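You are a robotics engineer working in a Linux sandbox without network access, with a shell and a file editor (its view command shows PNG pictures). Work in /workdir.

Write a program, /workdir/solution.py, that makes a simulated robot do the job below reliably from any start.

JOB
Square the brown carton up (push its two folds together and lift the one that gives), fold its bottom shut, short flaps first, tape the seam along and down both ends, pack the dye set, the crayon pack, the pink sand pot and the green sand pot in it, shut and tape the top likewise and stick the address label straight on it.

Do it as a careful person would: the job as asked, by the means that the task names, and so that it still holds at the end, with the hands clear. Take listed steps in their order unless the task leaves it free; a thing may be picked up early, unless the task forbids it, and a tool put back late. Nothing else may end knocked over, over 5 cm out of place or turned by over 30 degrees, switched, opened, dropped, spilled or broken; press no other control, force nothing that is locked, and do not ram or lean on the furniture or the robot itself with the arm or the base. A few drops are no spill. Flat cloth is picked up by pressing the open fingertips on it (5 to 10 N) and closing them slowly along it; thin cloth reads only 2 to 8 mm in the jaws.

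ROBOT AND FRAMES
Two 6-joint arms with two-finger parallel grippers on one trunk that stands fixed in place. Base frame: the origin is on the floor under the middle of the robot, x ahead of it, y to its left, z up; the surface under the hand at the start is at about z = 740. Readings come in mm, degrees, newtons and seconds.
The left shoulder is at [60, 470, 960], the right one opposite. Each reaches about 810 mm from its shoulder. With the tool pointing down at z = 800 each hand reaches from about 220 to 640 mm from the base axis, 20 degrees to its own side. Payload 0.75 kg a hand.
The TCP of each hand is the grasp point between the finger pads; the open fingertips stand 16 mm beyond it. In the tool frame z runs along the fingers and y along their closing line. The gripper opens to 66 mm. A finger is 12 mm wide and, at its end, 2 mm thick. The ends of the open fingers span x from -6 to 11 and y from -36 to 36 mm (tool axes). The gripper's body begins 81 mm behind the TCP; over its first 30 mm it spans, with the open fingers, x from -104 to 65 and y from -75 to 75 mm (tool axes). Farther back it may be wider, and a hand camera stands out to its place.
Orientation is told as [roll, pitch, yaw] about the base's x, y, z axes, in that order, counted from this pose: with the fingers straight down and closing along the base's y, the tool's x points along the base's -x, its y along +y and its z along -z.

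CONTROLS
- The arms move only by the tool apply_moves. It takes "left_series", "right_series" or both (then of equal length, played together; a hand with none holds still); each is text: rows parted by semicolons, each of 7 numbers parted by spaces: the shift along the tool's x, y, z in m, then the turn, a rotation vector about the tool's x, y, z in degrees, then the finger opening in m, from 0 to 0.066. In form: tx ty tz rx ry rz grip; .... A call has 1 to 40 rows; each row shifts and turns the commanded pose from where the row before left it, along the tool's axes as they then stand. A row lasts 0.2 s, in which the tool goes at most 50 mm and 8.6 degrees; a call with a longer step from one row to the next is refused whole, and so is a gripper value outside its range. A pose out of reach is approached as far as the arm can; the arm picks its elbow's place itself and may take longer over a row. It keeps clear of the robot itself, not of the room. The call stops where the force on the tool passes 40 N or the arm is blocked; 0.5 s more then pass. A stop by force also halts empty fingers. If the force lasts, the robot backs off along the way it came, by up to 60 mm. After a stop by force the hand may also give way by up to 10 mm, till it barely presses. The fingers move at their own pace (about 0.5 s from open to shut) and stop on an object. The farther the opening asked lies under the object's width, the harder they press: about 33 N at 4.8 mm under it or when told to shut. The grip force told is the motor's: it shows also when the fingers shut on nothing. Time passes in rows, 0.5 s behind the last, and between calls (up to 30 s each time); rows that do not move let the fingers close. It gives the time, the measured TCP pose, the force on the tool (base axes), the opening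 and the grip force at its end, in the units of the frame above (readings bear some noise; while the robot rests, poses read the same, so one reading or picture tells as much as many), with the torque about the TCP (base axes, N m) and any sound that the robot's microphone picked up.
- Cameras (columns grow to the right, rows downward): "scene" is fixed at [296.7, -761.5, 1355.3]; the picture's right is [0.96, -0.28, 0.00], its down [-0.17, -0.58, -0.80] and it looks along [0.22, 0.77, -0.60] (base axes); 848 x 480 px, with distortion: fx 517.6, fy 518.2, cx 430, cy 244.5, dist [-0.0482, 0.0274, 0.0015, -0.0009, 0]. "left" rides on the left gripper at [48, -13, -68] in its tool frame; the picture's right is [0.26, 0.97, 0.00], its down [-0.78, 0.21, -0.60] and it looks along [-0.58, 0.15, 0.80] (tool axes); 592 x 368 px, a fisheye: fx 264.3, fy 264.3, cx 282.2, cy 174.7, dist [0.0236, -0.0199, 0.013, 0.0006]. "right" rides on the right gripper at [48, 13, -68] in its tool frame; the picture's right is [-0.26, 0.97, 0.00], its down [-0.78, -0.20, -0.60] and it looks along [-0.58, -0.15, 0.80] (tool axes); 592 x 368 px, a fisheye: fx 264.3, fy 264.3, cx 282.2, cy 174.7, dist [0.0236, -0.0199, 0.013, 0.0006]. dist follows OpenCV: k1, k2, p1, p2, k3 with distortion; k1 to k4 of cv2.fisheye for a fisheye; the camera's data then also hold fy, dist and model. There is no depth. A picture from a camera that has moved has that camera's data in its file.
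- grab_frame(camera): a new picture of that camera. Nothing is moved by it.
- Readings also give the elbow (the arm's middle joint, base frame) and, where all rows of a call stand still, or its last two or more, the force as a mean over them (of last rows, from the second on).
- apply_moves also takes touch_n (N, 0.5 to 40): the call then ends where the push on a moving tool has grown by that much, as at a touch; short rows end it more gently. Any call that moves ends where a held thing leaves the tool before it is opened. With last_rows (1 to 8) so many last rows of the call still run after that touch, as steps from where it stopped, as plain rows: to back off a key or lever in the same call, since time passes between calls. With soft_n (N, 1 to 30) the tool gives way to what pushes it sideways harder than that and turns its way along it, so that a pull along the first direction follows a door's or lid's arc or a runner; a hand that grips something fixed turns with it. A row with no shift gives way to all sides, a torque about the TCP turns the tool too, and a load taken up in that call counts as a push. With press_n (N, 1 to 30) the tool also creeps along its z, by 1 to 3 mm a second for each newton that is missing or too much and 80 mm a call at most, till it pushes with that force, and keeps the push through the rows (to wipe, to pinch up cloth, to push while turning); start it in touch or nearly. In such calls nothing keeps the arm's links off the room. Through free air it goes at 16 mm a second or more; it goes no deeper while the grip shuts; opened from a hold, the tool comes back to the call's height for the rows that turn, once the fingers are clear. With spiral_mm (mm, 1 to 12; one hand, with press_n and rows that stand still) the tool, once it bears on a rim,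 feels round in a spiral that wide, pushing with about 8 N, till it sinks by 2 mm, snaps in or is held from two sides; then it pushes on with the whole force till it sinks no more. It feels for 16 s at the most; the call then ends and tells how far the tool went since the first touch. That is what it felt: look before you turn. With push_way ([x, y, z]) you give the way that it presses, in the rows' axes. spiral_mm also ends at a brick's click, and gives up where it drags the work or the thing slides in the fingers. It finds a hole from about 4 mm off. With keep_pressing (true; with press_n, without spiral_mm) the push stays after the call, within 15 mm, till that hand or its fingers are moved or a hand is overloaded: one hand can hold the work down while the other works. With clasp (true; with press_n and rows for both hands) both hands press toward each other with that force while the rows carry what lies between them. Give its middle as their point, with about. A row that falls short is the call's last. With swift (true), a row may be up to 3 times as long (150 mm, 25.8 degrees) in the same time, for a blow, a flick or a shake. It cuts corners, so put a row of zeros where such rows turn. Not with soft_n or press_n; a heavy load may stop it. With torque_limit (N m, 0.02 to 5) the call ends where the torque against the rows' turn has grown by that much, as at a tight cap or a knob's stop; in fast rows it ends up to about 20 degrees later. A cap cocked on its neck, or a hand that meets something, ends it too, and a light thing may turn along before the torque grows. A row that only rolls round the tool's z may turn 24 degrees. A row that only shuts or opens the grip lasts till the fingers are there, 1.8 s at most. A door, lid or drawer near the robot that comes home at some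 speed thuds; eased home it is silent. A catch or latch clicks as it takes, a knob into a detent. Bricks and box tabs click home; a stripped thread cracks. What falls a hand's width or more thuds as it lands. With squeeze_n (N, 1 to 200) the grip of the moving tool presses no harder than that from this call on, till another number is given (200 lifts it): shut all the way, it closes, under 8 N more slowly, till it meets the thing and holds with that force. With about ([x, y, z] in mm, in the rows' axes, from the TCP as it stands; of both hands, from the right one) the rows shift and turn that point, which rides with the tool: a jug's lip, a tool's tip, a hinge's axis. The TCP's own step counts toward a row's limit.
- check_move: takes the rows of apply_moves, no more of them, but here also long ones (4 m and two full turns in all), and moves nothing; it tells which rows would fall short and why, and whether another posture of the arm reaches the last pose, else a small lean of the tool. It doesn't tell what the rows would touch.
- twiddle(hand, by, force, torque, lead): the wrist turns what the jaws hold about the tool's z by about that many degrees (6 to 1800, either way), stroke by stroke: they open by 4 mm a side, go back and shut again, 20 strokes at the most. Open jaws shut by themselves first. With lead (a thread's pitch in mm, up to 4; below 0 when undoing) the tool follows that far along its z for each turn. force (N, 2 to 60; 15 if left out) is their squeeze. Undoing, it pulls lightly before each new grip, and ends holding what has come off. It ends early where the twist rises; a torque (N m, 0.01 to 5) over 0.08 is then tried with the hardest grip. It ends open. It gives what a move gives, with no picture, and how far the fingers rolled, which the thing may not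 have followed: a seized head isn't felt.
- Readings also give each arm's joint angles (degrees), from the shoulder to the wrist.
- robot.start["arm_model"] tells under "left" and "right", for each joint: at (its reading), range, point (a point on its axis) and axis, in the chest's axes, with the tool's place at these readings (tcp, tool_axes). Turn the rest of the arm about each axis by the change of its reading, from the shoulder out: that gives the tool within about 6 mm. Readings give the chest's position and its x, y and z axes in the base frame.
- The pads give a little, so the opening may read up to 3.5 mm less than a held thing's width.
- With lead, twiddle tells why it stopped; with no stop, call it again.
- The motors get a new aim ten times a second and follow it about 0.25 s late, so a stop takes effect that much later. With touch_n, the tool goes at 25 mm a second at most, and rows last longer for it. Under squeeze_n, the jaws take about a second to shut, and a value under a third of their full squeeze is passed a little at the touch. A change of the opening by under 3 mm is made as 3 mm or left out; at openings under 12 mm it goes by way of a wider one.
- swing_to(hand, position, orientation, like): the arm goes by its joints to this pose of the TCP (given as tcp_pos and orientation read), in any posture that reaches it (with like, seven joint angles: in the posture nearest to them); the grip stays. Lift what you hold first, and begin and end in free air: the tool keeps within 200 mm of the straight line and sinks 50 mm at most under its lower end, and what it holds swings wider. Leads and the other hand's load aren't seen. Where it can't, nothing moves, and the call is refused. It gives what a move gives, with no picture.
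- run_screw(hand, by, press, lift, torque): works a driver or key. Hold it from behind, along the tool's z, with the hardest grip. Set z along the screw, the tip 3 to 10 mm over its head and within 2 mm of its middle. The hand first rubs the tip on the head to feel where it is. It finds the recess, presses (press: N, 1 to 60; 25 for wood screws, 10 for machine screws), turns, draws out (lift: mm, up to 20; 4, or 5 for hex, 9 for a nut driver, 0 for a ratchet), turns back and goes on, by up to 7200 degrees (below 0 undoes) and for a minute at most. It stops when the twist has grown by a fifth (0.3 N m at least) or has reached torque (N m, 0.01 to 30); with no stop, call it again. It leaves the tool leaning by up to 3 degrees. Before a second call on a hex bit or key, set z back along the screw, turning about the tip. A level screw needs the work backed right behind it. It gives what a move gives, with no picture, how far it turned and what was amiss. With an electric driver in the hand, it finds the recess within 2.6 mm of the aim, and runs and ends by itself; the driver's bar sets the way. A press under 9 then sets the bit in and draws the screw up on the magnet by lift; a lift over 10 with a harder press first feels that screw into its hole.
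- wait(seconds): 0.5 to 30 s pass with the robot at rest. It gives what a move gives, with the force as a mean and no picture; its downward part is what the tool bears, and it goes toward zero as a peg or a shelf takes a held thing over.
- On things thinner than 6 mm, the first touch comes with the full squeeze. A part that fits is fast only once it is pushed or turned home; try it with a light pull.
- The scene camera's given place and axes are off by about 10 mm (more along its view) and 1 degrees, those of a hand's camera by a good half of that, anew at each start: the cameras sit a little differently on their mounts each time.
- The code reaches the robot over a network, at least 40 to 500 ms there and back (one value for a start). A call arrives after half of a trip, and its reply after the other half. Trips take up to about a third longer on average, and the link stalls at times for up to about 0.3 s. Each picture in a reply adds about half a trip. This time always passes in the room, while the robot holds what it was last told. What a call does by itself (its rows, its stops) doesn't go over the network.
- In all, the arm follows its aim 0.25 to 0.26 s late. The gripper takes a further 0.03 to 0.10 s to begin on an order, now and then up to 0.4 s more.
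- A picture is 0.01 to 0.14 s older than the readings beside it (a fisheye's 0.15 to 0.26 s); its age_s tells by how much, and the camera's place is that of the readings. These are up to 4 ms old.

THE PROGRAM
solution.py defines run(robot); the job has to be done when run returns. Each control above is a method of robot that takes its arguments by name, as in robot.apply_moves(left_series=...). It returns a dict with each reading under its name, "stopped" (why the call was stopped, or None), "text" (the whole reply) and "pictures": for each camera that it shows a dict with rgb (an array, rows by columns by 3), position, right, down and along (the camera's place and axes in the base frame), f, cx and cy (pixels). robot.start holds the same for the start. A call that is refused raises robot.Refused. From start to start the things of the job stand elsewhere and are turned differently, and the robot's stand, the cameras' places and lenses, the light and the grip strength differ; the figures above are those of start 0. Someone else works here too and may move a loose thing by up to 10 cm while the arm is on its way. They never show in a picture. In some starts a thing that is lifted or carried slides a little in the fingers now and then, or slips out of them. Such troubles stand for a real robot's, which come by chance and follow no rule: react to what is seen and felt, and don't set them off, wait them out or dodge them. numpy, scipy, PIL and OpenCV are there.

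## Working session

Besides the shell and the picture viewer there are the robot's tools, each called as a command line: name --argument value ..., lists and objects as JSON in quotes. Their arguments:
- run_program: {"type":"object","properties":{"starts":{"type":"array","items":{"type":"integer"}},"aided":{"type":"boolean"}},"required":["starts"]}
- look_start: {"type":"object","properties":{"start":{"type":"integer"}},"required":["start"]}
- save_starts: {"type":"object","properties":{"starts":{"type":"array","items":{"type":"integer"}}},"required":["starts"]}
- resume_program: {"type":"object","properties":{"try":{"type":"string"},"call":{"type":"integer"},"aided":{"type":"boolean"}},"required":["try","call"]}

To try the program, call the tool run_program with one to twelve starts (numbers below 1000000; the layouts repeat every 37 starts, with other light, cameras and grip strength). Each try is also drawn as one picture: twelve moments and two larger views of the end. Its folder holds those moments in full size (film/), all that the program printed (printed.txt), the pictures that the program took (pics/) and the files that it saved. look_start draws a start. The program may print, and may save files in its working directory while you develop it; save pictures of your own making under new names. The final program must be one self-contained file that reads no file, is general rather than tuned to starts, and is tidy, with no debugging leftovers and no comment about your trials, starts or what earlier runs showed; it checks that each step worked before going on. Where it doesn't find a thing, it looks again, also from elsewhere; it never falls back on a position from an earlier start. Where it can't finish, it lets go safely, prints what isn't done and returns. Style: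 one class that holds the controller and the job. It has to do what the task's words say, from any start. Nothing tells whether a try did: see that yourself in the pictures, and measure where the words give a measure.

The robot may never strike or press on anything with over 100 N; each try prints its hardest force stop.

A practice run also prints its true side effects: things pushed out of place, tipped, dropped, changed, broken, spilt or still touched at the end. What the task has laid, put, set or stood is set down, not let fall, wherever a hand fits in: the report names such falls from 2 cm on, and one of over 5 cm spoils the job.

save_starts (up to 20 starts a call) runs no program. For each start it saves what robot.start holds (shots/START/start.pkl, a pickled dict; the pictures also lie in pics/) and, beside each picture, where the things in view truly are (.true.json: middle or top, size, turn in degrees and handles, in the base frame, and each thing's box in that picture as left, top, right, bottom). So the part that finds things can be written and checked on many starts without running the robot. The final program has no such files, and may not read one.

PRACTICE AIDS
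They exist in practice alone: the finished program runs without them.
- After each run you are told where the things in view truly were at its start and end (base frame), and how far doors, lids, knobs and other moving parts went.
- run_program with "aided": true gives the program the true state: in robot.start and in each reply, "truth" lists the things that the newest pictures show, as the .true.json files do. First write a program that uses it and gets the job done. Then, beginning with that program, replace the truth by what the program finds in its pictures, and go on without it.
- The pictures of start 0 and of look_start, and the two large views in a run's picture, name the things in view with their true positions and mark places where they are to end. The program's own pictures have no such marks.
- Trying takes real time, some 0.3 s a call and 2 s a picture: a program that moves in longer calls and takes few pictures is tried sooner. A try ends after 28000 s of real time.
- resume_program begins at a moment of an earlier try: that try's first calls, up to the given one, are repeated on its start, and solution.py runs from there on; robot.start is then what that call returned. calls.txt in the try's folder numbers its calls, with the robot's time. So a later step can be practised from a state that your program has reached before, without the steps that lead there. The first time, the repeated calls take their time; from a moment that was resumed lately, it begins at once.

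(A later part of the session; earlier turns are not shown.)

run_program --starts '[445,453,459,461,462,463,464,465,468,471,474,480]'

```text
start 445: the program ran to its end; ended at 1259 s after 595 calls; force stops 0; side effects: none; picture: runs/111_start445/film.png
truly, at the start (base frame, mm): brown carton middle [412.0, -152.0, 742.0], turned -95.0 degrees; dye set middle [480.0, 258.0, 756.0], turned 137.0 degrees; brown carton inside top [370.0, -149.0, 818.0], turned -95.0 degrees; crayon pack middle [339.0, 110.0, 751.0], turned -112.0 degrees; sand pot middle [483.0, 127.0, 759.0], turned 9.0 degrees; sand pot middle [347.0, 278.0, 759.0], turned 121.0 degrees; address label middle [602.0, 114.0, 815.0], turned -89.0 degrees; brown carton left bottom flap middle [333.0, -111.0, 748.0], turned to 0.0 degrees (shut 90.0, open 0.0); brown carton front bottom flap middle [326.0, -145.0, 742.0], turned to 0.0 degrees (shut 90.0, open 0.0); brown carton left wall middle [415.0, -117.0, 748.0], turned to 2.0 degrees (shut 90.0, open 0.0); brown carton left top flap middle [497.0, -124.0, 748.0], turned to 0.0 degrees (shut 90.0, open 0.0); brown carton front top flap middle [498.0, -159.0, 742.0], turned to 0.0 degrees (shut 90.0, open 0.0); brown carton back bottom flap middle [314.0, -295.0, 751.0], turned to 0.0 degrees (shut 90.0, open 0.0); brown carton back wall middle [400.0, -302.0, 751.0], turned to 178.0 degrees (shut 90.0, open 0.0); brown carton right bottom flap middle [315.0, -330.0, 744.0], turned to -0.0 degrees (shut 90.0, open 0.0); brown carton right wall middle [397.0, -337.0, 744.0], turned to 2.0 degrees (shut 90.0, open 0.0)
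truly, at the end (base frame, mm): brown carton middle [465.0, -6.0, 790.0], turned -82.0 degrees; address label middle [356.0, -22.0, 840.0], turned -171.0 degrees; brown carton right top flap middle [399.0, -93.0, 832.0], turned to 93.9 degrees (shut 90.0, open 0.0); brown carton right wall middle [406.0, -131.0, 790.0], turned to 87.5 degrees (shut 90.0, open 0.0); red tape gun middle [446.0, -548.0, 769.0], turned 8.0 degrees; brown carton left wall middle [373.0, 91.0, 790.0], turned to 87.5 degrees (shut 90.0, open 0.0); brown carton left top flap middle [380.0, 53.0, 834.0], turned to 90.0 degrees (shut 90.0, open 0.0); brown carton back top flap middle [352.0, -29.0, 838.0], turned to 90.3 degrees (shut 90.0, open 0.0); brown carton right bottom flap middle [399.0, -93.0, 745.0], turned to 89.7 degrees (shut 90.0, open 0.0); brown carton front top flap middle [427.0, -11.0, 838.0], turned to 90.3 degrees (shut 90.0, open 0.0); label feeder middle [627.0, 114.0, 777.0], turned -89.0 degrees; brown carton back wall middle [314.0, -34.0, 790.0], turned to 92.5 degrees (shut 90.0, open 0.0); leaflet middle [760.0, -188.0, 873.0], turned -82.0 degrees
truly, parts that move: brown carton left bottom flap turns from 90 (shut) to 0 (open) degrees: 0 at the start, 0 to 154.5 on the way, 89.7 at the end; brown carton front bottom flap turns from 90 (shut) to 0 (open) degrees: 0 at the start, -1.5 to 90.4 on the way, 90 at the end; brown carton left wall turns from 90 (shut) to 0 (open) degrees: 2 at the start, 2 to 103.4 on the way, 87.5 at the end; brown carton left top flap turns from 90 (shut) to 0 (open) degrees: 0 at the start, -1.9 to 147.4 on the way, 90 at the end; brown carton front top flap turns from 90 (shut) to 0 (open) degrees: 0 at the start, 0 to 90.4 on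 the way, 90.3 at the end; brown carton back bottom flap turns from 90 (shut) to 0 (open) degrees: 0 at the start, -9.6 to 90.4 on the way, 90 at the end; brown carton back wall turns from 90 (shut) to 0 (open) degrees: 178 at the start, 76.6 to 178 on the way, 92.5 at the end; brown carton right bottom flap turns from 90 (shut) to 0 (open) degrees: -0 at the start, -0 to 154.3 on the way, 89.7 at the end
That didn't work: the fold doesn't give
The carton is packed, taped and labelled.

start 453: the program ran to its end; ended at 1388 s after 555 calls; force stops 0; side effects: none; picture: runs/111_start453/film.png
truly, at the start (base frame, mm): brown carton middle [437.0, -64.0, 742.0], turned -93.0 degrees; dye set middle [321.0, 134.0, 756.0], turned 102.0 degrees; brown carton inside top [395.0, -62.0, 818.0], turned -93.0 degrees; crayon pack middle [460.0, 193.0, 751.0], turned 107.0 degrees; sand pot middle [335.0, 304.0, 759.0], turned -78.0 degrees; sand pot middle [422.0, 339.0, 759.0], turned -13.0 degrees; address label middle [611.0, 151.0, 815.0], turned -103.0 degrees; brown carton left bottom flap middle [356.0, -25.0, 748.0], turned to 0.0 degrees (shut 90.0, open 0.0); brown carton front bottom flap middle [351.0, -60.0, 742.0], turned to 0.0 degrees (shut 90.0, open 0.0); brown carton left wall middle [439.0, -29.0, 748.0], turned to 2.0 degrees (shut 90.0, open 0.0); brown carton back bottom flap middle [343.0, -210.0, 751.0], turned to 0.0 degrees (shut 90.0, open 0.0); brown carton left top flap middle [521.0, -33.0, 748.0], turned to 0.0 degrees (shut 90.0, open 0.0); brown carton front top flap middle [523.0, -69.0, 742.0], turned to 0.0 degrees (shut 90.0, open 0.0); brown carton back wall middle [429.0, -214.0, 751.0], turned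 to 178.0 degrees (shut 90.0, open 0.0); label feeder middle [637.0, 145.0, 777.0], turned -103.0 degrees; brown carton right bottom flap middle [345.0, -245.0, 744.0], turned to -0.0 degrees (shut 90.0, open 0.0)
truly, at the end (base frame, mm): brown carton middle [446.0, 14.0, 790.0], turned -78.0 degrees; dye set middle [358.0, -29.0, 762.0], turned 11.0 degrees; address label middle [341.0, -20.0, 840.0], turned -168.0 degrees; red tape gun middle [435.0, -497.0, 769.0], turned 10.0 degrees; brown carton right wall middle [395.0, -115.0, 790.0], turned to 87.4 degrees (shut 90.0, open 0.0); brown carton right top flap middle [386.0, -78.0, 831.0], turned to 94.0 degrees (shut 90.0, open 0.0); brown carton left top flap middle [358.0, 67.0, 834.0], turned to 90.8 degrees (shut 90.0, open 0.0); brown carton left wall middle [348.0, 104.0, 790.0], turned to 87.4 degrees (shut 90.0, open 0.0); brown carton back top flap middle [335.0, -17.0, 838.0], turned to 90.4 degrees (shut 90.0, open 0.0); brown carton right bottom flap middle [386.0, -78.0, 745.0], turned to 89.7 degrees (shut 90.0, open 0.0); brown carton front top flap middle [409.0, 6.0, 838.0], turned to 90.3 degrees (shut 90.0, open 0.0); brown carton back wall middle [298.0, -25.0, 790.0], turned to 92.6 degrees (shut 90.0, open 0.0); label feeder middle [636.0, 145.0, 777.0], turned -103.0 degrees
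truly, parts that move: brown carton left bottom flap turns from 90 (shut) to 0 (open) degrees: 0 at the start, 0 to 152.2 on the way, 89.7 at the end; brown carton front bottom flap turns from 90 (shut) to 0 (open) degrees: 0 at the start, -1.5 to 90.4 on the way, 90 at the end; brown carton left wall turns from 90 (shut) to 0 (open) degrees: 2 at the start, 2 to 104.1 on the way, 87.4 at the end; brown carton back bottom flap turns from 90 (shut) to 0 (open) degrees: 0 at the start, -9.2 to 90.5 on the way, 90 at the end; brown carton left top flap turns from 90 (shut) to 0 (open) degrees: 0 at the start, -1.9 to 147.4 on the way, 90.8 at the end; brown carton front top flap turns from 90 (shut) to 0 (open) degrees: 0 at the start, 0 to 90.4 on the way, 90.3 at the end; brown carton back wall turns from 90 (shut) to 0 (open) degrees: 178 at the start, 75.9 to 178 on the way, 92.6 at the end; brown carton right bottom flap turns from 90 (shut) to 0 (open) degrees: -0 at the start, -0 to 155.3 on the way, 89.7 at the end
That didn't work: stopped in row 3 (right hand): the held thing left the tool; the commanded pose is now the measured one
The carton is packed, taped and labelled.

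start 459: the program ran to its end; ended at 1753 s after 753 calls; force stops 0; side effects: none; picture: runs/111_start459/film.png
truly, at the start (base frame, mm): brown carton middle [460.0, -25.0, 742.0], turned -90.0 degrees; dye set middle [365.0, 175.0, 756.0], turned -86.0 degrees; brown carton inside top [418.0, -25.0, 818.0], turned -90.0 degrees; crayon pack middle [475.0, 206.0, 751.0], turned 64.0 degrees; sand pot middle [401.0, 333.0, 759.0], turned -64.0 degrees; sand pot middle [492.0, 332.0, 759.0], turned 77.0 degrees; address label middle [605.0, 240.0, 815.0], turned -90.0 degrees; brown carton front bottom flap middle [374.0, -25.0, 742.0], turned to 0.0 degrees (shut 90.0, open 0.0); brown carton left bottom flap middle [378.0, 10.0, 748.0], turned to 0.0 degrees (shut 90.0, open 0.0); brown carton back bottom flap middle [374.0, -175.0, 751.0], turned to 0.0 degrees (shut 90.0, open 0.0); brown carton left wall middle [460.0, 10.0, 748.0], turned to 2.0 degrees (shut 90.0, open 0.0); brown carton back wall middle [460.0, -175.0, 751.0], turned to 178.0 degrees (shut 90.0, open 0.0); brown carton right bottom flap middle [378.0, -210.0, 744.0], turned to -0.0 degrees (shut 90.0, open 0.0); brown carton right wall middle [460.0, -210.0, 744.0], turned to 2.0 degrees (shut 90.0, open 0.0); brown carton left top flap middle [542.0, 10.0, 748.0], turned to 0.0 degrees (shut 90.0, open 0.0); brown carton front top flap middle [546.0, -25.0, 742.0], turned to 0.0 degrees (shut 90.0, open 0.0)
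truly, at the end (base frame, mm): brown carton middle [454.0, 12.0, 790.0], turned -79.0 degrees; address label middle [352.0, -12.0, 840.0], turned -169.0 degrees; red tape gun middle [495.0, -452.0, 769.0], turned 10.0 degrees; brown carton right top flap middle [392.0, -79.0, 832.0], turned to 93.8 degrees (shut 90.0, open 0.0); brown carton right wall middle [401.0, -116.0, 790.0], turned to 87.5 degrees (shut 90.0, open 0.0); brown carton left top flap middle [366.0, 66.0, 834.0], turned to 90.3 degrees (shut 90.0, open 0.0); brown carton left wall middle [357.0, 104.0, 790.0], turned to 87.5 degrees (shut 90.0, open 0.0); label feeder middle [631.0, 240.0, 777.0], turned -90.0 degrees; brown carton back top flap middle [342.0, -17.0, 838.0], turned to 90.4 degrees (shut 90.0, open 0.0); brown carton right bottom flap middle [392.0, -79.0, 745.0], turned to 89.7 degrees (shut 90.0, open 0.0); brown carton front top flap middle [416.0, 5.0, 838.0], turned to 90.3 degrees (shut 90.0, open 0.0); brown carton back wall middle [305.0, -24.0, 790.0], turned to 92.5 degrees (shut 90.0, open 0.0)
truly, parts that move: brown carton front bottom flap turns from 90 (shut) to 0 (open) degrees: 0 at the start, -1.5 to 90.4 on the way, 90 at the end; brown carton left bottom flap turns from 90 (shut) to 0 (open) degrees: 0 at the start, 0 to 151.3 on the way, 89.7 at the end; brown carton back bottom flap turns from 90 (shut) to 0 (open) degrees: 0 at the start, -12.1 to 90.4 on the way, 90 at the end; brown carton left wall turns from 90 (shut) to 0 (open) degrees: 2 at the start, 2 to 103.1 on the way, 87.5 at the end; brown carton back wall turns from 90 (shut) to 0 (open) degrees: 178 at the start, 76.9 to 178 on the way, 92.5 at the end; brown carton right bottom flap turns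 from 90 (shut) to 0 (open) degrees: -0 at the start, -0 to 155 on the way, 89.7 at the end; brown carton right wall turns from 90 (shut) to 0 (open) degrees: 2 at the start, 2 to 103.1 on the way, 87.5 at the end; brown carton left top flap turns from 90 (shut) to 0 (open) degrees: 0 at the start, -2 to 147.5 on the way, 90.3 at the end
That didn't work: the fold doesn't give
That didn't work: the fold doesn't give
That didn't work: the fold doesn't give
That didn't work: the fold doesn't give
That didn't work: the fold doesn't give
That didn't work: the carton doesn't open
That didn't work: the carton isn't where and as it should be
That didn't work: the fold doesn't give
The carton is packed, taped and labelled.

start 461: the program ran to its end; ended at 1610 s after 702 calls; force stops 0; side effects: none; picture: runs/111_start461/film.png
truly, at the start (base frame, mm): brown carton middle [371.0, -139.0, 742.0], turned -82.0 degrees; dye set middle [325.0, 73.0, 756.0], turned -79.0 degrees; brown carton inside top [329.0, -145.0, 818.0], turned -82.0 degrees; crayon pack middle [455.0, 64.0, 751.0], turned -84.0 degrees; sand pot middle [365.0, 223.0, 759.0], turned 62.0 degrees; sand pot middle [585.0, -106.0, 759.0], turned 117.0 degrees; address label middle [517.0, 253.0, 815.0], turned -114.0 degrees; brown carton back wall middle [391.0, -288.0, 751.0], turned to 178.0 degrees (shut 90.0, open 0.0); brown carton back top flap middle [476.0, -277.0, 751.0], turned to 0.0 degrees (shut 90.0, open 0.0); brown carton back bottom flap middle [305.0, -299.0, 751.0], turned to 0.0 degrees (shut 90.0, open 0.0); brown carton right wall middle [395.0, -323.0, 744.0], turned to 2.0 degrees (shut 90.0, open 0.0); brown carton left wall middle [367.0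, -105.0, 748.0], turned to 2.0 degrees (shut 90.0, open 0.0); brown carton front top flap middle [457.0, -128.0, 742.0], turned to 0.0 degrees (shut 90.0, open 0.0); brown carton front bottom flap middle [286.0, -151.0, 742.0], turned to 0.0 degrees (shut 90.0, open 0.0); brown carton right bottom flap middle [314.0, -334.0, 744.0], turned to -0.0 degrees (shut 90.0, open 0.0); brown carton left top flap middle [448.0, -94.0, 748.0], turned to 0.0 degrees (shut 90.0, open 0.0)
truly, at the end (base frame, mm): brown carton middle [448.0, 13.0, 790.0], turned -79.0 degrees; address label middle [347.0, -16.0, 840.0], turned -169.0 degrees; label feeder middle [541.0, 242.0, 777.0], turned -114.0 degrees; brown carton right top flap middle [386.0, -77.0, 832.0], turned to 92.5 degrees (shut 90.0, open 0.0); brown carton right wall middle [395.0, -114.0, 790.0], turned to 87.4 degrees (shut 90.0, open 0.0); brown carton left top flap middle [360.0, 68.0, 834.0], turned to 90.5 degrees (shut 90.0, open 0.0); brown carton left wall middle [351.0, 105.0, 790.0], turned to 87.4 degrees (shut 90.0, open 0.0); red tape gun middle [442.0, -544.0, 769.0], turned 10.0 degrees; brown carton back top flap middle [336.0, -15.0, 838.0], turned to 90.4 degrees (shut 90.0, open 0.0); brown carton right bottom flap middle [386.0, -77.0, 745.0], turned to 89.7 degrees (shut 90.0, open 0.0); brown carton front top flap middle [411.0, 6.0, 838.0], turned to 90.3 degrees (shut 90.0, open 0.0); brown carton back wall middle [299.0, -23.0, 790.0], turned to 92.6 degrees (shut 90.0, open 0.0)
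truly, parts that move: brown carton back wall turns from 90 (shut) to 0 (open) degrees: 178 at the start, 75.9 to 178 on the way, 92.6 at the end; brown carton back top flap turns from 90 (shut) to 0 (open) degrees: 0 at the start, -3.3 to 90.4 on the way, 90.4 at the end; brown carton back bottom flap turns from 90 (shut) to 0 (open) degrees: 0 at the start, -9.9 to 90.4 on the way, 90 at the end; brown carton right wall turns from 90 (shut) to 0 (open) degrees: 2 at the start, 2 to 104.1 on the way, 87.4 at the end; brown carton left wall turns from 90 (shut) to 0 (open) degrees: 2 at the start, 2 to 104.1 on the way, 87.4 at the end; brown carton front top flap turns from 90 (shut) to 0 (open) degrees: 0 at the start, -1.2 to 90.3 on the way, 90.3 at the end; brown carton front bottom flap turns from 90 (shut) to 0 (open) degrees: 0 at the start, -1.8 to 90.3 on the way, 90 at the end; brown carton right bottom flap turns from 90 (shut) to 0 (open) degrees: -0 at the start, -0 to 155.4 on the way, 89.7 at the end
That didn't work: stopped in row 6 (left hand): the held thing left the tool; the commanded pose is now the measured one
That didn't work: the tape doesn't run
That didn't work: stopped in row 26 (right hand): the held thing left the tool; the commanded pose is now the measured one
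The carton is packed, taped and labelled.

start 462: the program ran to its end; ended at 1229 s after 583 calls; force stops 0; side effects: none; picture: runs/111_start462/film.png
truly, at the start (base frame, mm): brown carton middle [378.0, -259.0, 742.0], turned -97.0 degrees; dye set middle [447.0, 175.0, 756.0], turned 88.0 degrees; brown carton inside top [336.0, -254.0, 818.0], turned -97.0 degrees; crayon pack middle [345.0, 68.0, 751.0], turned -93.0 degrees; sand pot middle [337.0, 220.0, 759.0], turned -46.0 degrees; sand pot middle [471.0, -51.0, 759.0], turned 84.0 degrees; address label middle [544.0, 111.0, 815.0], turned -77.0 degrees; brown carton left wall middle [382.0, -224.0, 748.0], turned to 2.0 degrees (shut 90.0, open 0.0); brown carton left bottom flap middle [300.0, -214.0, 748.0], turned to 0.0 degrees (shut 90.0, open 0.0); brown carton front bottom flap middle [292.0, -248.0, 742.0], turned to 0.0 degrees (shut 90.0, open 0.0); brown carton left top flap middle [464.0, -235.0, 748.0], turned to 0.0 degrees (shut 90.0, open 0.0); brown carton front top flap middle [463.0, -270.0, 742.0], turned to 0.0 degrees (shut 90.0, open 0.0); brown carton back wall middle [359.0, -408.0, 751.0], turned to 178.0 degrees (shut 90.0, open 0.0); brown carton back bottom flap middle [273.0, -397.0, 751.0], turned to 0.0 degrees (shut 90.0, open 0.0); brown carton back top flap middle [445.0, -419.0, 751.0], turned to 0.0 degrees (shut 90.0, open 0.0); brown carton right wall middle [354.0, -443.0, 744.0], turned to 2.0 degrees (shut 90.0, open 0.0)
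truly, at the end (base frame, mm): brown carton middle [453.0, -36.0, 790.0], turned -80.0 degrees; address label middle [351.0, -48.0, 840.0], turned -171.0 degrees; brown carton right top flap middle [388.0, -125.0, 832.0], turned to 93.2 degrees (shut 90.0, open 0.0); brown carton right wall middle [396.0, -162.0, 790.0], turned to 87.5 degrees (shut 90.0, open 0.0); brown carton back top flap middle [340.0, -62.0, 838.0], turned to 90.3 degrees (shut 90.0, open 0.0); brown carton front top flap middle [415.0, -43.0, 838.0], turned to 90.3 degrees (shut 90.0, open 0.0); brown carton right bottom flap middle [388.0, -125.0, 745.0], turned to 89.7 degrees (shut 90.0, open 0.0); red tape gun middle [391.0, -597.0, 769.0], turned 9.0 degrees; brown carton left wall middle [359.0, 58.0, 790.0], turned to 87.5 degrees (shut 90.0, open 0.0); brown carton back wall middle [302.0, -68.0, 790.0], turned to 92.5 degrees (shut 90.0, open 0.0); brown carton left top flap middle [367.0, 21.0, 834.0], turned to 90.1 degrees (shut 90.0, open 0.0); label feeder middle [569.0, 118.0, 777.0], turned -77.0 degrees; leaflet middle [779.0, -280.0, 873.0], turned -82.0 degrees
truly, parts that move: brown carton left wall turns from 90 (shut) to 0 (open) degrees: 2 at the start, 2 to 103.7 on the way, 87.5 at the end; brown carton left bottom flap turns from 90 (shut) to 0 (open) degrees: 0 at the start, 0 to 150.1 on the way, 89.7 at the end; brown carton front bottom flap turns from 90 (shut) to 0 (open) degrees: 0 at the start, -1.5 to 90.4 on the way, 90 at the end; brown carton left top flap turns from 90 (shut) to 0 (open) degrees: 0 at the start, -1.7 to 147.5 on the way, 90.1 at the end; brown carton front top flap turns from 90 (shut) to 0 (open) degrees: 0 at the start, 0 to 90.4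 on the way, 90.3 at the end; brown carton back wall turns from 90 (shut) to 0 (open) degrees: 178 at the start, 76.3 to 178 on the way, 92.5 at the end; brown carton back bottom flap turns from 90 (shut) to 0 (open) degrees: 0 at the start, -12.7 to 90.4 on the way, 90 at the end; brown carton back top flap turns from 90 (shut) to 0 (open) degrees: 0 at the start, -2.6 to 90.4 on the way, 90.3 at the end
The carton is packed, taped and labelled.

start 463: the program ran to its end; ended at 1285 s after 597 calls; force stops 0; side effects: none; picture: runs/111_start463/film.png
truly, at the start (base frame, mm): dye set middle [305.0, -39.0, 756.0], turned -3.0 degrees; brown carton inside top [428.0, -196.0, 818.0], turned -107.0 degrees; crayon pack middle [480.0, 2.0, 751.0], turned 117.0 degrees; sand pot middle [614.0, -64.0, 759.0], turned -97.0 degrees; sand pot middle [466.0, 193.0, 759.0], turned -150.0 degrees; address label middle [597.0, 113.0, 815.0], turned -103.0 degrees; brown carton back wall middle [425.0, -352.0, 751.0], turned to 178.0 degrees (shut 90.0, open 0.0); brown carton back bottom flap middle [342.0, -326.0, 751.0], turned to 0.0 degrees (shut 90.0, open 0.0); brown carton front bottom flap middle [386.0, -183.0, 742.0], turned to 0.0 degrees (shut 90.0, open 0.0); brown carton left wall middle [479.0, -175.0, 748.0], turned to 2.0 degrees (shut 90.0, open 0.0); brown carton left bottom flap middle [400.0, -151.0, 748.0], turned to 0.0 degrees (shut 90.0, open 0.0); brown carton back top flap middle [507.0, -377.0, 751.0], turned to 0.0 degrees (shut 90.0, open 0.0); brown carton front top flap middle [551.0, -234.0, 742.0], turned to 0.0 degrees (shut 90.0, open 0.0); brown carton left top flap middle [558.0, -199.0, 748.0], turned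 to 0.0 degrees (shut 90.0, open 0.0); red tape gun middle [444.0, -596.0, 769.0], turned 10.0 degrees; leaflet middle [771.0, -338.0, 873.0], turned -93.0 degrees
truly, at the end (base frame, mm): brown carton middle [455.0, 8.0, 790.0], turned -83.0 degrees; address label middle [344.0, -11.0, 840.0], turned -174.0 degrees; brown carton right wall middle [392.0, -115.0, 790.0], turned to 87.5 degrees (shut 90.0, open 0.0); brown carton right top flap middle [386.0, -78.0, 831.0], turned to 94.1 degrees (shut 90.0, open 0.0); brown carton left top flap middle [373.0, 69.0, 834.0], turned to 90.1 degrees (shut 90.0, open 0.0); brown carton left wall middle [367.0, 107.0, 790.0], turned to 87.5 degrees (shut 90.0, open 0.0); red tape gun middle [440.0, -592.0, 769.0], turned 10.0 degrees; brown carton back top flap middle [342.0, -12.0, 838.0], turned to 90.3 degrees (shut 90.0, open 0.0); brown carton front top flap middle [417.0, 3.0, 838.0], turned to 90.3 degrees (shut 90.0, open 0.0); brown carton right bottom flap middle [386.0, -78.0, 745.0], turned to 89.7 degrees (shut 90.0, open 0.0); label feeder middle [622.0, 108.0, 777.0], turned -103.0 degrees; brown carton back wall middle [304.0, -16.0, 790.0], turned to 92.5 degrees (shut 90.0, open 0.0); leaflet middle [771.0, -338.0, 873.0], turned -93.0 degrees
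truly, parts that move: brown carton back wall turns from 90 (shut) to 0 (open) degrees: 178 at the start, 76.4 to 178 on the way, 92.5 at the end; brown carton back bottom flap turns from 90 (shut) to 0 (open) degrees: 0 at the start, -12.3 to 90.4 on the way, 90 at the end; brown carton front bottom flap turns from 90 (shut) to 0 (open) degrees: 0 at the start, -1.5 to 90.4 on the way, 90 at the end; brown carton left wall turns from 90 (shut) to 0 (open) degrees: 2 at the start, 2 to 103.5 on the way, 87.5 at the end; brown carton left bottom flap turns from 90 (shut) to 0 (open) degrees: 0 at the start, 0 to 152.6 on the way, 89.7 at the end; brown carton back top flap turns from 90 (shut) to 0 (open) degrees: 0 at the start, -1.9 to 90.4 on the way, 90.3 at the end; brown carton front top flap turns from 90 (shut) to 0 (open) degrees: 0 at the start, 0 to 90.4 on the way, 90.3 at the end; brown carton left top flap turns from 90 (shut) to 0 (open) degrees: 0 at the start, -2.2 to 147.4 on the way, 90.1 at the end
The carton is packed, taped and labelled.

start 464: the program ran to its end; ended at 1226 s after 573 calls; force stops 0; side effects: none; picture: runs/111_start464/film.png
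truly, at the start (base frame, mm): dye set middle [302.0, 93.0, 756.0], turned -81.0 degrees; brown carton inside top [441.0, -98.0, 818.0], turned -96.0 degrees; crayon pack middle [464.0, 285.0, 751.0], turned -110.0 degrees; sand pot middle [290.0, 293.0, 759.0], turned -57.0 degrees; sand pot middle [435.0, 81.0, 759.0], turned -111.0 degrees; address label middle [621.0, 102.0, 815.0], turned -56.0 degrees; brown carton front bottom flap middle [397.0, -94.0, 742.0], turned to 0.0 degrees (shut 90.0, open 0.0); brown carton left bottom flap middle [405.0, -59.0, 748.0], turned to 0.0 degrees (shut 90.0, open 0.0); brown carton back bottom flap middle [383.0, -243.0, 751.0], turned to 0.0 degrees (shut 90.0, open 0.0); brown carton right bottom flap middle [384.0, -279.0, 744.0], turned to -0.0 degrees (shut 90.0, open 0.0); brown carton left wall middle [487.0, -67.0, 748.0], turned to 2.0 degrees (shut 90.0, open 0.0); brown carton back wall middle [469.0, -252.0, 751.0], turned to 178.0 degrees (shut 90.0, open 0.0); brown carton right wall middle [466.0, -287.0, 744.0], turned to 2.0 degrees (shut 90.0, open 0.0); brown carton left top flap middle [569.0, -75.0, 748.0], turned to 0.0 degrees (shut 90.0, open 0.0); brown carton front top flap middle [569.0, -111.0, 742.0], turned to 0.0 degrees (shut 90.0, open 0.0); label feeder middle [642.0, 117.0, 777.0], turned -56.0 degrees
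truly, at the end (base frame, mm): brown carton middle [460.0, 3.0, 790.0], turned -83.0 degrees; address label middle [352.0, -9.0, 841.0], turned -172.0 degrees; brown carton right wall middle [397.0, -121.0, 790.0], turned to 87.5 degrees (shut 90.0, open 0.0); brown carton right top flap middle [391.0, -83.0, 832.0], turned to 93.6 degrees (shut 90.0, open 0.0); brown carton left wall middle [370.0, 101.0, 790.0], turned to 87.5 degrees (shut 90.0, open 0.0); brown carton left top flap middle [376.0, 64.0, 834.0], turned to 90.0 degrees (shut 90.0, open 0.0); red tape gun middle [441.0, -547.0, 769.0], turned 9.0 degrees; brown carton back top flap middle [346.0, -18.0, 838.0], turned to 90.3 degrees (shut 90.0, open 0.0); brown carton right bottom flap middle [391.0, -83.0, 745.0], turned to 89.7 degrees (shut 90.0, open 0.0); brown carton front top flap middle [422.0, -2.0, 838.0], turned to 90.3 degrees (shut 90.0, open 0.0); brown carton back wall middle [308.0, -22.0, 790.0], turned to 92.5 degrees (shut 90.0, open 0.0); label feeder middle [642.0, 117.0, 777.0], turned -56.0 degrees; leaflet middle [756.0, -299.0, 873.0], turned -92.0 degrees
truly, parts that move: brown carton front bottom flap turns from 90 (shut) to 0 (open) degrees: 0 at the start, -1.5 to 90.4 on the way, 90 at the end; brown carton left bottom flap turns from 90 (shut) to 0 (open) degrees: 0 at the start, 0 to 147.7 on the way, 89.7 at the end; brown carton back bottom flap turns from 90 (shut) to 0 (open) degrees: 0 at the start, -8.2 to 90.4 on the way, 90 at the end; brown carton right bottom flap turns from 90 (shut) to 0 (open) degrees: -0 at the start, -0 to 154.7 on the way, 89.7 at the end; brown carton left wall turns from 90 (shut) to 0 (open) degrees: 2 at the start, 2 to 103.8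 on the way, 87.5 at the end; brown carton back wall turns from 90 (shut) to 0 (open) degrees: 178 at the start, 76.2 to 178 on the way, 92.5 at the end; brown carton right wall turns from 90 (shut) to 0 (open) degrees: 2 at the start, 2 to 103.8 on the way, 87.5 at the end; brown carton left top flap turns from 90 (shut) to 0 (open) degrees: 0 at the start, -1.4 to 147.5 on the way, 90 at the end
The carton is packed, taped and labelled.

start 465: the program ran to its end; ended at 1256 s after 565 calls; force stops 0; side effects: none; picture: runs/111_start465/film.png
truly, at the start (base frame, mm): dye set middle [365.0, -55.0, 756.0], turned -81.0 degrees; brown carton inside top [475.0, -213.0, 818.0], turned -85.0 degrees; crayon pack middle [513.0, 53.0, 751.0], turned -37.0 degrees; sand pot middle [325.0, 76.0, 759.0], turned 178.0 degrees; sand pot middle [406.0, 101.0, 759.0], turned 51.0 degrees; address label middle [634.0, 127.0, 815.0], turned -88.0 degrees; brown carton back bottom flap middle [444.0, -366.0, 751.0], turned to 0.0 degrees (shut 90.0, open 0.0); brown carton back wall middle [530.0, -359.0, 751.0], turned to 178.0 degrees (shut 90.0, open 0.0); brown carton right bottom flap middle [451.0, -401.0, 744.0], turned to -0.0 degrees (shut 90.0, open 0.0); brown carton right wall middle [534.0, -394.0, 744.0], turned to 2.0 degrees (shut 90.0, open 0.0); brown carton back top flap middle [616.0, -351.0, 751.0], turned to 0.0 degrees (shut 90.0, open 0.0); brown carton right top flap middle [616.0, -387.0, 744.0], turned to -0.0 degrees (shut 90.0, open 0.0); brown carton front bottom flap middle [431.0, -217.0, 742.0], turned to 0.0 degrees (shut 90.0, open 0.0); brown carton left bottom flap middle [432.0, -182.0, 748.0], turned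 to 0.0 degrees (shut 90.0, open 0.0); brown carton left wall middle [514.0, -174.0, 748.0], turned to 2.0 degrees (shut 90.0, open 0.0); brown carton front top flap middle [603.0, -202.0, 742.0], turned to 0.0 degrees (shut 90.0, open 0.0)
truly, at the end (base frame, mm): brown carton middle [448.0, 16.0, 790.0], turned -79.0 degrees; address label middle [340.0, -11.0, 840.0], turned -168.0 degrees; brown carton right top flap middle [386.0, -75.0, 833.0], turned to 91.9 degrees (shut 90.0, open 0.0); brown carton right wall middle [395.0, -112.0, 790.0], turned to 87.4 degrees (shut 90.0, open 0.0); brown carton left top flap middle [360.0, 71.0, 834.0], turned to 90.1 degrees (shut 90.0, open 0.0); brown carton left wall middle [351.0, 108.0, 790.0], turned to 87.4 degrees (shut 90.0, open 0.0); brown carton back top flap middle [336.0, -13.0, 838.0], turned to 90.3 degrees (shut 90.0, open 0.0); brown carton right bottom flap middle [386.0, -75.0, 745.0], turned to 89.7 degrees (shut 90.0, open 0.0); brown carton front top flap middle [410.0, 9.0, 838.0], turned to 90.3 degrees (shut 90.0, open 0.0); red tape gun middle [485.0, -592.0, 769.0], turned 10.0 degrees; brown carton back wall middle [298.0, -20.0, 790.0], turned to 92.6 degrees (shut 90.0, open 0.0); label feeder middle [660.0, 127.0, 777.0], turned -87.0 degrees
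truly, parts that move: brown carton back bottom flap turns from 90 (shut) to 0 (open) degrees: 0 at the start, -15.3 to 90.4 on the way, 90 at the end; brown carton back wall turns from 90 (shut) to 0 (open) degrees: 178 at the start, 76.5 to 178 on the way, 92.6 at the end; brown carton right bottom flap turns from 90 (shut) to 0 (open) degrees: -0 at the start, -0 to 155.1 on the way, 89.7 at the end; brown carton right wall turns from 90 (shut) to 0 (open) degrees: 2 at the start, 2 to 103.5 on the way, 87.4 at the end; brown carton back top flap turns from 90 (shut) to 0 (open) degrees: 0 at the start, -2.2 to 90.4 on the way, 90.3 at the end; brown carton right top flap turns from 90 (shut) to 0 (open) degrees: -0 at the start, -0 to 152.2 on the way, 91.9 at the end; brown carton front bottom flap turns from 90 (shut) to 0 (open) degrees: 0 at the start, -1.6 to 90.4 on the way, 90 at the end; brown carton left bottom flap turns from 90 (shut) to 0 (open) degrees: 0 at the start, -0.1 to 148.9 on the way, 89.7 at the end
The carton is packed, taped and labelled.

start 468: the program ran to its end; ended at 1237 s after 581 calls; force stops 0; side effects: none; picture: runs/111_start468/film.png
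truly, at the start (base frame, mm): brown carton middle [367.0, -237.0, 742.0], turned -97.0 degrees; dye set middle [299.0, -10.0, 756.0], turned 91.0 degrees; brown carton inside top [325.0, -232.0, 818.0], turned -97.0 degrees; crayon pack middle [414.0, -35.0, 751.0], turned 3.0 degrees; sand pot middle [377.0, 95.0, 759.0], turned 100.0 degrees; sand pot middle [446.0, 233.0, 759.0], turned -96.0 degrees; address label middle [522.0, 92.0, 815.0], turned -77.0 degrees; brown carton left wall middle [371.0, -202.0, 748.0], turned to 2.0 degrees (shut 90.0, open 0.0); brown carton left bottom flap middle [290.0, -192.0, 748.0], turned to 0.0 degrees (shut 90.0, open 0.0); brown carton front bottom flap middle [281.0, -226.0, 742.0], turned to 0.0 degrees (shut 90.0, open 0.0); brown carton left top flap middle [453.0, -212.0, 748.0], turned to 0.0 degrees (shut 90.0, open 0.0); brown carton front top flap middle [453.0, -248.0, 742.0], turned to 0.0 degrees (shut 90.0, open 0.0); brown carton back wall middle [348.0, -386.0, 751.0], turned to 178.0 degrees (shut 90.0, open 0.0); brown carton back bottom flap middle [263.0, -375.0, 751.0], turned to 0.0 degrees (shut 90.0, open 0.0); brown carton back top flap middle [434.0, -396.0, 751.0], turned to 0.0 degrees (shut 90.0, open 0.0); brown carton right wall middle [344.0, -421.0, 744.0], turned to 2.0 degrees (shut 90.0, open 0.0)
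truly, at the end (base frame, mm): brown carton middle [427.0, -35.0, 790.0], turned -80.0 degrees; address label middle [317.0, -58.0, 840.0], turned -169.0 degrees; brown carton right top flap middle [362.0, -124.0, 832.0], turned to 93.4 degrees (shut 90.0, open 0.0); brown carton right wall middle [370.0, -161.0, 790.0], turned to 87.5 degrees (shut 90.0, open 0.0); brown carton back top flap middle [314.0, -60.0, 838.0], turned to 90.4 degrees (shut 90.0, open 0.0); brown carton front top flap middle [389.0, -41.0, 838.0], turned to 90.3 degrees (shut 90.0, open 0.0); brown carton left wall middle [333.0, 60.0, 790.0], turned to 87.5 degrees (shut 90.0, open 0.0); red tape gun middle [391.0, -596.0, 769.0], turned 10.0 degrees; brown carton left top flap middle [341.0, 22.0, 834.0], turned to 90.3 degrees (shut 90.0, open 0.0); label feeder middle [547.0, 97.0, 777.0], turned -77.0 degrees; leaflet middle [712.0, -372.0, 873.0], turned -95.0 degrees; brown carton back wall middle [277.0, -67.0, 790.0], turned to 92.5 degrees (shut 90.0, open 0.0)
truly, parts that move: brown carton left wall turns from 90 (shut) to 0 (open) degrees: 2 at the start, 2 to 103.4 on the way, 87.5 at the end; brown carton left bottom flap turns from 90 (shut) to 0 (open) degrees: 0 at the start, 0 to 153.8 on the way, 89.7 at the end; brown carton front bottom flap turns from 90 (shut) to 0 (open) degrees: 0 at the start, -1.5 to 90.5 on the way, 90 at the end; brown carton left top flap turns from 90 (shut) to 0 (open) degrees: 0 at the start, -1.7 to 147.4 on the way, 90.3 at the end; brown carton front top flap turns from 90 (shut) to 0 (open) degrees: 0 at the start, -1 to 90.4 on the way, 90.3 at the end; brown carton back wall turns from 90 (shut) to 0 (open) degrees: 178 at the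 start, 76.6 to 178 on the way, 92.5 at the end; brown carton back bottom flap turns from 90 (shut) to 0 (open) degrees: 0 at the start, -12 to 90.4 on the way, 90 at the end; brown carton back top flap turns from 90 (shut) to 0 (open) degrees: 0 at the start, -2 to 90.4 on the way, 90.4 at the end
The carton is packed, taped and labelled.

start 471: the program ran to its end; ended at 1387 s after 607 calls; force stops 0; side effects: none; picture: runs/111_start471/film.png
truly, at the start (base frame, mm): brown carton middle [436.0, -184.0, 742.0], turned -88.0 degrees; dye set middle [353.0, 74.0, 756.0], turned 29.0 degrees; brown carton inside top [394.0, -185.0, 818.0], turned -88.0 degrees; crayon pack middle [363.0, 199.0, 751.0], turned -49.0 degrees; sand pot middle [424.0, 305.0, 759.0], turned -76.0 degrees; sand pot middle [501.0, 123.0, 759.0], turned 64.0 degrees; address label middle [609.0, 137.0, 815.0], turned -113.0 degrees; brown carton left bottom flap middle [352.0, -151.0, 748.0], turned to 0.0 degrees (shut 90.0, open 0.0); brown carton front bottom flap middle [350.0, -186.0, 742.0], turned to 0.0 degrees (shut 90.0, open 0.0); brown carton left wall middle [435.0, -149.0, 748.0], turned to 2.0 degrees (shut 90.0, open 0.0); brown carton back bottom flap middle [354.0, -336.0, 751.0], turned to 0.0 degrees (shut 90.0, open 0.0); brown carton left top flap middle [517.0, -146.0, 748.0], turned to 0.0 degrees (shut 90.0, open 0.0); brown carton front top flap middle [522.0, -181.0, 742.0], turned to 0.0 degrees (shut 90.0, open 0.0); brown carton back wall middle [440.0, -334.0, 751.0], turned to 178.0 degrees (shut 90.0, open 0.0); brown carton back top flap middle [527.0, -331.0, 751.0], turned to 0.0 degrees (shut 90.0, open 0.0)
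truly, at the end (base frame, mm): brown carton middle [454.0, 7.0, 790.0], turned -80.0 degrees; address label middle [348.0, -24.0, 840.0], turned -169.0 degrees; brown carton right top flap middle [391.0, -83.0, 832.0], turned to 93.8 degrees (shut 90.0, open 0.0); brown carton right wall middle [400.0, -120.0, 790.0], turned to 87.4 degrees (shut 90.0, open 0.0); brown carton left top flap middle [368.0, 62.0, 834.0], turned to 90.7 degrees (shut 90.0, open 0.0); brown carton left wall middle [359.0, 100.0, 790.0], turned to 87.4 degrees (shut 90.0, open 0.0); red tape gun middle [441.0, -546.0, 769.0], turned 10.0 degrees; brown carton back top flap middle [342.0, -21.0, 838.0], turned to 90.4 degrees (shut 90.0, open 0.0); brown carton right bottom flap middle [391.0, -83.0, 745.0], turned to 89.7 degrees (shut 90.0, open 0.0); brown carton front top flap middle [417.0, 0.0, 838.0], turned to 90.3 degrees (shut 90.0, open 0.0); label feeder middle [633.0, 127.0, 777.0], turned -113.0 degrees; brown carton back wall middle [305.0, -27.0, 790.0], turned to 92.6 degrees (shut 90.0, open 0.0)
truly, parts that move: brown carton left bottom flap turns from 90 (shut) to 0 (open) degrees: 0 at the start, 0 to 154 on the way, 89.7 at the end; brown carton front bottom flap turns from 90 (shut) to 0 (open) degrees: 0 at the start, -1.5 to 90.4 on the way, 90 at the end; brown carton left wall turns from 90 (shut) to 0 (open) degrees: 2 at the start, 2 to 103.5 on the way, 87.4 at the end; brown carton back bottom flap turns from 90 (shut) to 0 (open) degrees: 0 at the start, -11.9 to 90.5 on the way, 90 at the end; brown carton left top flap turns from 90 (shut) to 0 (open) degrees: 0 at the start, -6.7 to 147.4 on the way, 90.7 at the end; brown carton front top flap turns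 from 90 (shut) to 0 (open) degrees: 0 at the start, -0.1 to 90.4 on the way, 90.3 at the end; brown carton back wall turns from 90 (shut) to 0 (open) degrees: 178 at the start, 76.5 to 178 on the way, 92.6 at the end; brown carton back top flap turns from 90 (shut) to 0 (open) degrees: 0 at the start, -3 to 90.4 on the way, 90.4 at the end
That didn't work: the dye set sits badly in the fingers
That didn't work: stopped in row 5 (right hand): the held thing left the tool; the commanded pose is now the measured one
The carton is packed, taped and labelled.

start 474: the program ran to its end; ended at 1369 s after 577 calls; force stops 0; side effects: none; picture: runs/111_start474/film.png
truly, at the start (base frame, mm): brown carton middle [467.0, -233.0, 742.0], turned -85.0 degrees; dye set middle [444.0, -40.0, 756.0], turned -82.0 degrees; brown carton inside top [425.0, -237.0, 818.0], turned -85.0 degrees; crayon pack middle [434.0, 71.0, 751.0], turned 177.0 degrees; sand pot middle [529.0, 16.0, 759.0], turned 175.0 degrees; sand pot middle [408.0, 233.0, 759.0], turned 178.0 degrees; address label middle [616.0, 40.0, 815.0], turned -91.0 degrees; brown carton back wall middle [480.0, -382.0, 751.0], turned to 178.0 degrees (shut 90.0, open 0.0); brown carton back bottom flap middle [394.0, -390.0, 751.0], turned to 0.0 degrees (shut 90.0, open 0.0); brown carton front bottom flap middle [381.0, -241.0, 742.0], turned to 0.0 degrees (shut 90.0, open 0.0); brown carton left wall middle [463.0, -198.0, 748.0], turned to 2.0 degrees (shut 90.0, open 0.0); brown carton left bottom flap middle [381.0, -206.0, 748.0], turned to 0.0 degrees (shut 90.0, open 0.0); brown carton back top flap middle [566.0, -374.0, 751.0], turned to 0.0 degrees (shut 90.0,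 open 0.0); brown carton front top flap middle [553.0, -225.0, 742.0], turned to 0.0 degrees (shut 90.0, open 0.0); brown carton left top flap middle [545.0, -190.0, 748.0], turned to 0.0 degrees (shut 90.0, open 0.0); folded batik t-shirt middle [442.0, 805.0, 771.0], turned -89.0 degrees
truly, at the end (base frame, mm): brown carton middle [456.0, 6.0, 790.0], turned -80.0 degrees; dye set middle [369.0, -36.0, 762.0], turned -170.0 degrees; address label middle [350.0, -22.0, 840.0], turned -170.0 degrees; brown carton right wall middle [402.0, -121.0, 790.0], turned to 87.4 degrees (shut 90.0, open 0.0); brown carton right top flap middle [393.0, -84.0, 832.0], turned to 93.9 degrees (shut 90.0, open 0.0); brown carton left wall middle [361.0, 99.0, 790.0], turned to 87.4 degrees (shut 90.0, open 0.0); brown carton left top flap middle [370.0, 62.0, 834.0], turned to 90.3 degrees (shut 90.0, open 0.0); brown carton back top flap middle [344.0, -21.0, 838.0], turned to 90.4 degrees (shut 90.0, open 0.0); brown carton front top flap middle [419.0, -1.0, 838.0], turned to 90.3 degrees (shut 90.0, open 0.0); brown carton back wall middle [306.0, -28.0, 790.0], turned to 92.6 degrees (shut 90.0, open 0.0); red tape gun middle [494.0, -649.0, 769.0], turned 10.0 degrees
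truly, parts that move: brown carton back wall turns from 90 (shut) to 0 (open) degrees: 178 at the start, 76.5 to 178 on the way, 92.6 at the end; brown carton back bottom flap turns from 90 (shut) to 0 (open) degrees: 0 at the start, -8.7 to 90.5 on the way, 90 at the end; brown carton front bottom flap turns from 90 (shut) to 0 (open) degrees: 0 at the start, -1.5 to 90.4 on the way, 90 at the end; brown carton left wall turns from 90 (shut) to 0 (open) degrees: 2 at the start, 2 to 103.5 on the way, 87.4 at the end; brown carton left bottom flap turns from 90 (shut) to 0 (open) degrees: 0 at the start, 0 to 153.7 on the way, 89.7 at the end; brown carton back top flap turns from 90 (shut) to 0 (open) degrees: 0 at the start, -2.1 to 90.4 on the way, 90.4 at the end; brown carton front top flap turns from 90 (shut) to 0 (open) degrees: 0 at the start, 0 to 90.4 on the way, 90.3 at the end; brown carton left top flap turns from 90 (shut) to 0 (open) degrees: 0 at the start, -1.8 to 147.5 on the way, 90.3 at the end
The carton is packed, taped and labelled.

start 480: the program ran to its end; ended at 1231 s after 589 calls; force stops 0; side effects: none; picture: runs/111_start480/film.png
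truly, at the start (base frame, mm): brown carton middle [410.0, -125.0, 742.0], turned -90.0 degrees; dye set middle [272.0, 110.0, 756.0], turned -68.0 degrees; brown carton inside top [368.0, -125.0, 818.0], turned -90.0 degrees; crayon pack middle [443.0, 75.0, 751.0], turned -71.0 degrees; sand pot middle [310.0, 287.0, 759.0], turned 109.0 degrees; sand pot middle [546.0, 22.0, 759.0], turned -73.0 degrees; address label middle [555.0, 140.0, 815.0], turned -90.0 degrees; brown carton back wall middle [410.0, -275.0, 751.0], turned to 178.0 degrees (shut 90.0, open 0.0); brown carton back top flap middle [496.0, -275.0, 751.0], turned to 0.0 degrees (shut 90.0, open 0.0); brown carton back bottom flap middle [324.0, -275.0, 751.0], turned to 0.0 degrees (shut 90.0, open 0.0); brown carton right wall middle [410.0, -310.0, 744.0], turned to 2.0 degrees (shut 90.0, open 0.0); brown carton right top flap middle [492.0, -310.0, 744.0], turned to -0.0 degrees (shut 90.0, open 0.0); brown carton left wall middle [410.0, -90.0, 748.0], turned to 2.0 degrees (shut 90.0, open 0.0); brown carton right bottom flap middle [328.0, -310.0, 744.0], turned to -0.0 degrees (shut 90.0, open 0.0); brown carton front top flap middle [496.0, -125.0, 742.0], turned to 0.0 degrees (shut 90.0, open 0.0); brown carton front bottom flap middle [324.0, -125.0, 742.0], turned to 0.0 degrees (shut 90.0, open 0.0)
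truly, at the end (base frame, mm): brown carton middle [455.0, 1.0, 790.0], turned -82.0 degrees; address label middle [345.0, -15.0, 840.0], turned -171.0 degrees; brown carton right top flap middle [387.0, -86.0, 832.0], turned to 92.7 degrees (shut 90.0, open 0.0); brown carton right wall middle [394.0, -123.0, 790.0], turned to 87.4 degrees (shut 90.0, open 0.0); brown carton left top flap middle [371.0, 61.0, 834.0], turned to 90.2 degrees (shut 90.0, open 0.0); brown carton left wall middle [364.0, 98.0, 790.0], turned to 87.4 degrees (shut 90.0, open 0.0); red tape gun middle [444.0, -544.0, 769.0], turned 9.0 degrees; label feeder middle [581.0, 140.0, 777.0], turned -90.0 degrees; brown carton back top flap middle [341.0, -21.0, 838.0], turned to 90.3 degrees (shut 90.0, open 0.0); brown carton right bottom flap middle [387.0, -86.0, 745.0], turned to 89.7 degrees (shut 90.0, open 0.0); brown carton front top flap middle [417.0, -4.0, 838.0], turned to 90.3 degrees (shut 90.0, open 0.0); brown carton back wall middle [303.0, -26.0, 790.0], turned to 92.6 degrees (shut 90.0, open 0.0)
truly, parts that move: brown carton back wall turns from 90 (shut) to 0 (open) degrees: 178 at the start, 76.5 to 178 on the way, 92.6 at the end; brown carton back top flap turns from 90 (shut) to 0 (open) degrees: 0 at the start, -1.9 to 90.4 on the way, 90.3 at the end; brown carton back bottom flap turns from 90 (shut) to 0 (open) degrees: 0 at the start, -9.8 to 90.5 on the way, 90 at the end; brown carton right wall turns from 90 (shut) to 0 (open) degrees: 2 at the start, 2 to 103.5 on the way, 87.4 at the end; brown carton right top flap turns from 90 (shut) to 0 (open) degrees: -0 at the start, -0 to 153.7 on the way, 92.7 at the end; brown carton left wall turns from 90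 (shut) to 0 (open) degrees: 2 at the start, 2 to 103.5 on the way, 87.4 at the end; brown carton right bottom flap turns from 90 (shut) to 0 (open) degrees: -0 at the start, -0 to 154.9 on the way, 89.7 at the end; brown carton front top flap turns from 90 (shut) to 0 (open) degrees: 0 at the start, -0.6 to 90.4 on the way, 90.3 at the end
The carton is packed, taped and labelled.
```

```bash
cd /workdir && cmp solution.py job.py && echo same && cp solution.py final_111.py && export OMP_NUM_THREADS=1 && python3 endm.py 111 v/e1.png 445 453 459 461 462 463; python3 endm.py 111 v/e2.png 464 465 468 471 474 480; python3 inside.py 111 445 453 459 461 462 463 464 465 468 471 474 480; ls -la v/e1.png v/e2.png v/p.png; cat endm.py; cat inside.py
```

```text
same
-rw-r--r-- 1 agent agent 1759985 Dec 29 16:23 v/e1.png
-rw-r--r-- 1 agent agent 1759409 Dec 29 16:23 v/e2.png
-rw-r--r-- 1 agent agent 1385051 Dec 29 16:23 v/p.png
import sys,glob,cv2,numpy as np
run,out=sys.argv[1],sys.argv[2]; starts=sys.argv[3:]
rows=[]
for s in starts:
    d=f'runs/{run}_start{s}/pics/'; ims=[]
    for h in('left','right'):
        f=max(glob.glob(d+f'*_{h}.png'),key=lambda p:int(p.split('/')[-1].split('_')[0])); im=cv2.imread(f)[0:290,120:460].copy(); cv2.putText(im,f'{s} {h}',(4,16),0,.55,(0,255,255),2); ims.append(im)
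    rows.append(np.hstack(ims))
rows+=[rows[0]*0]*(len(rows)%2)
cv2.imwrite(out,np.vstack([np.hstack(rows[i:i+2]) for i in range(0,len(rows),2)]))
"""the last pictures that show the goods in the open carton"""
import sys,glob,cv2,numpy as np
run=sys.argv[1]; I=[]
for s in sys.argv[2:]:
    F=sorted(glob.glob(f'runs/{run}_start{s}/pics/*.png'),key=lambda f:int(f.split('/')[-1].split('_')[0])); H=''.join(f.split('_')[-1][0] for f in F)
    k=H.rindex('llllr')+3 if 'llllr' in H[:-14] and 0 else H[:-14].rindex('lllr')+2
    im=cv2.imread(F[k])[0:260,150:450].copy(); cv2.putText(im,s+':'+F[k].split('/')[-1][:3],(4,16),0,.55,(0,255,255),2); I.append(im)
I+=[I[0]*0]*(-len(I)%4); cv2.imwrite('v/p.png',np.vstack([np.hstack(I[i:i+4]) for i in range(0,len(I),4)]))
```

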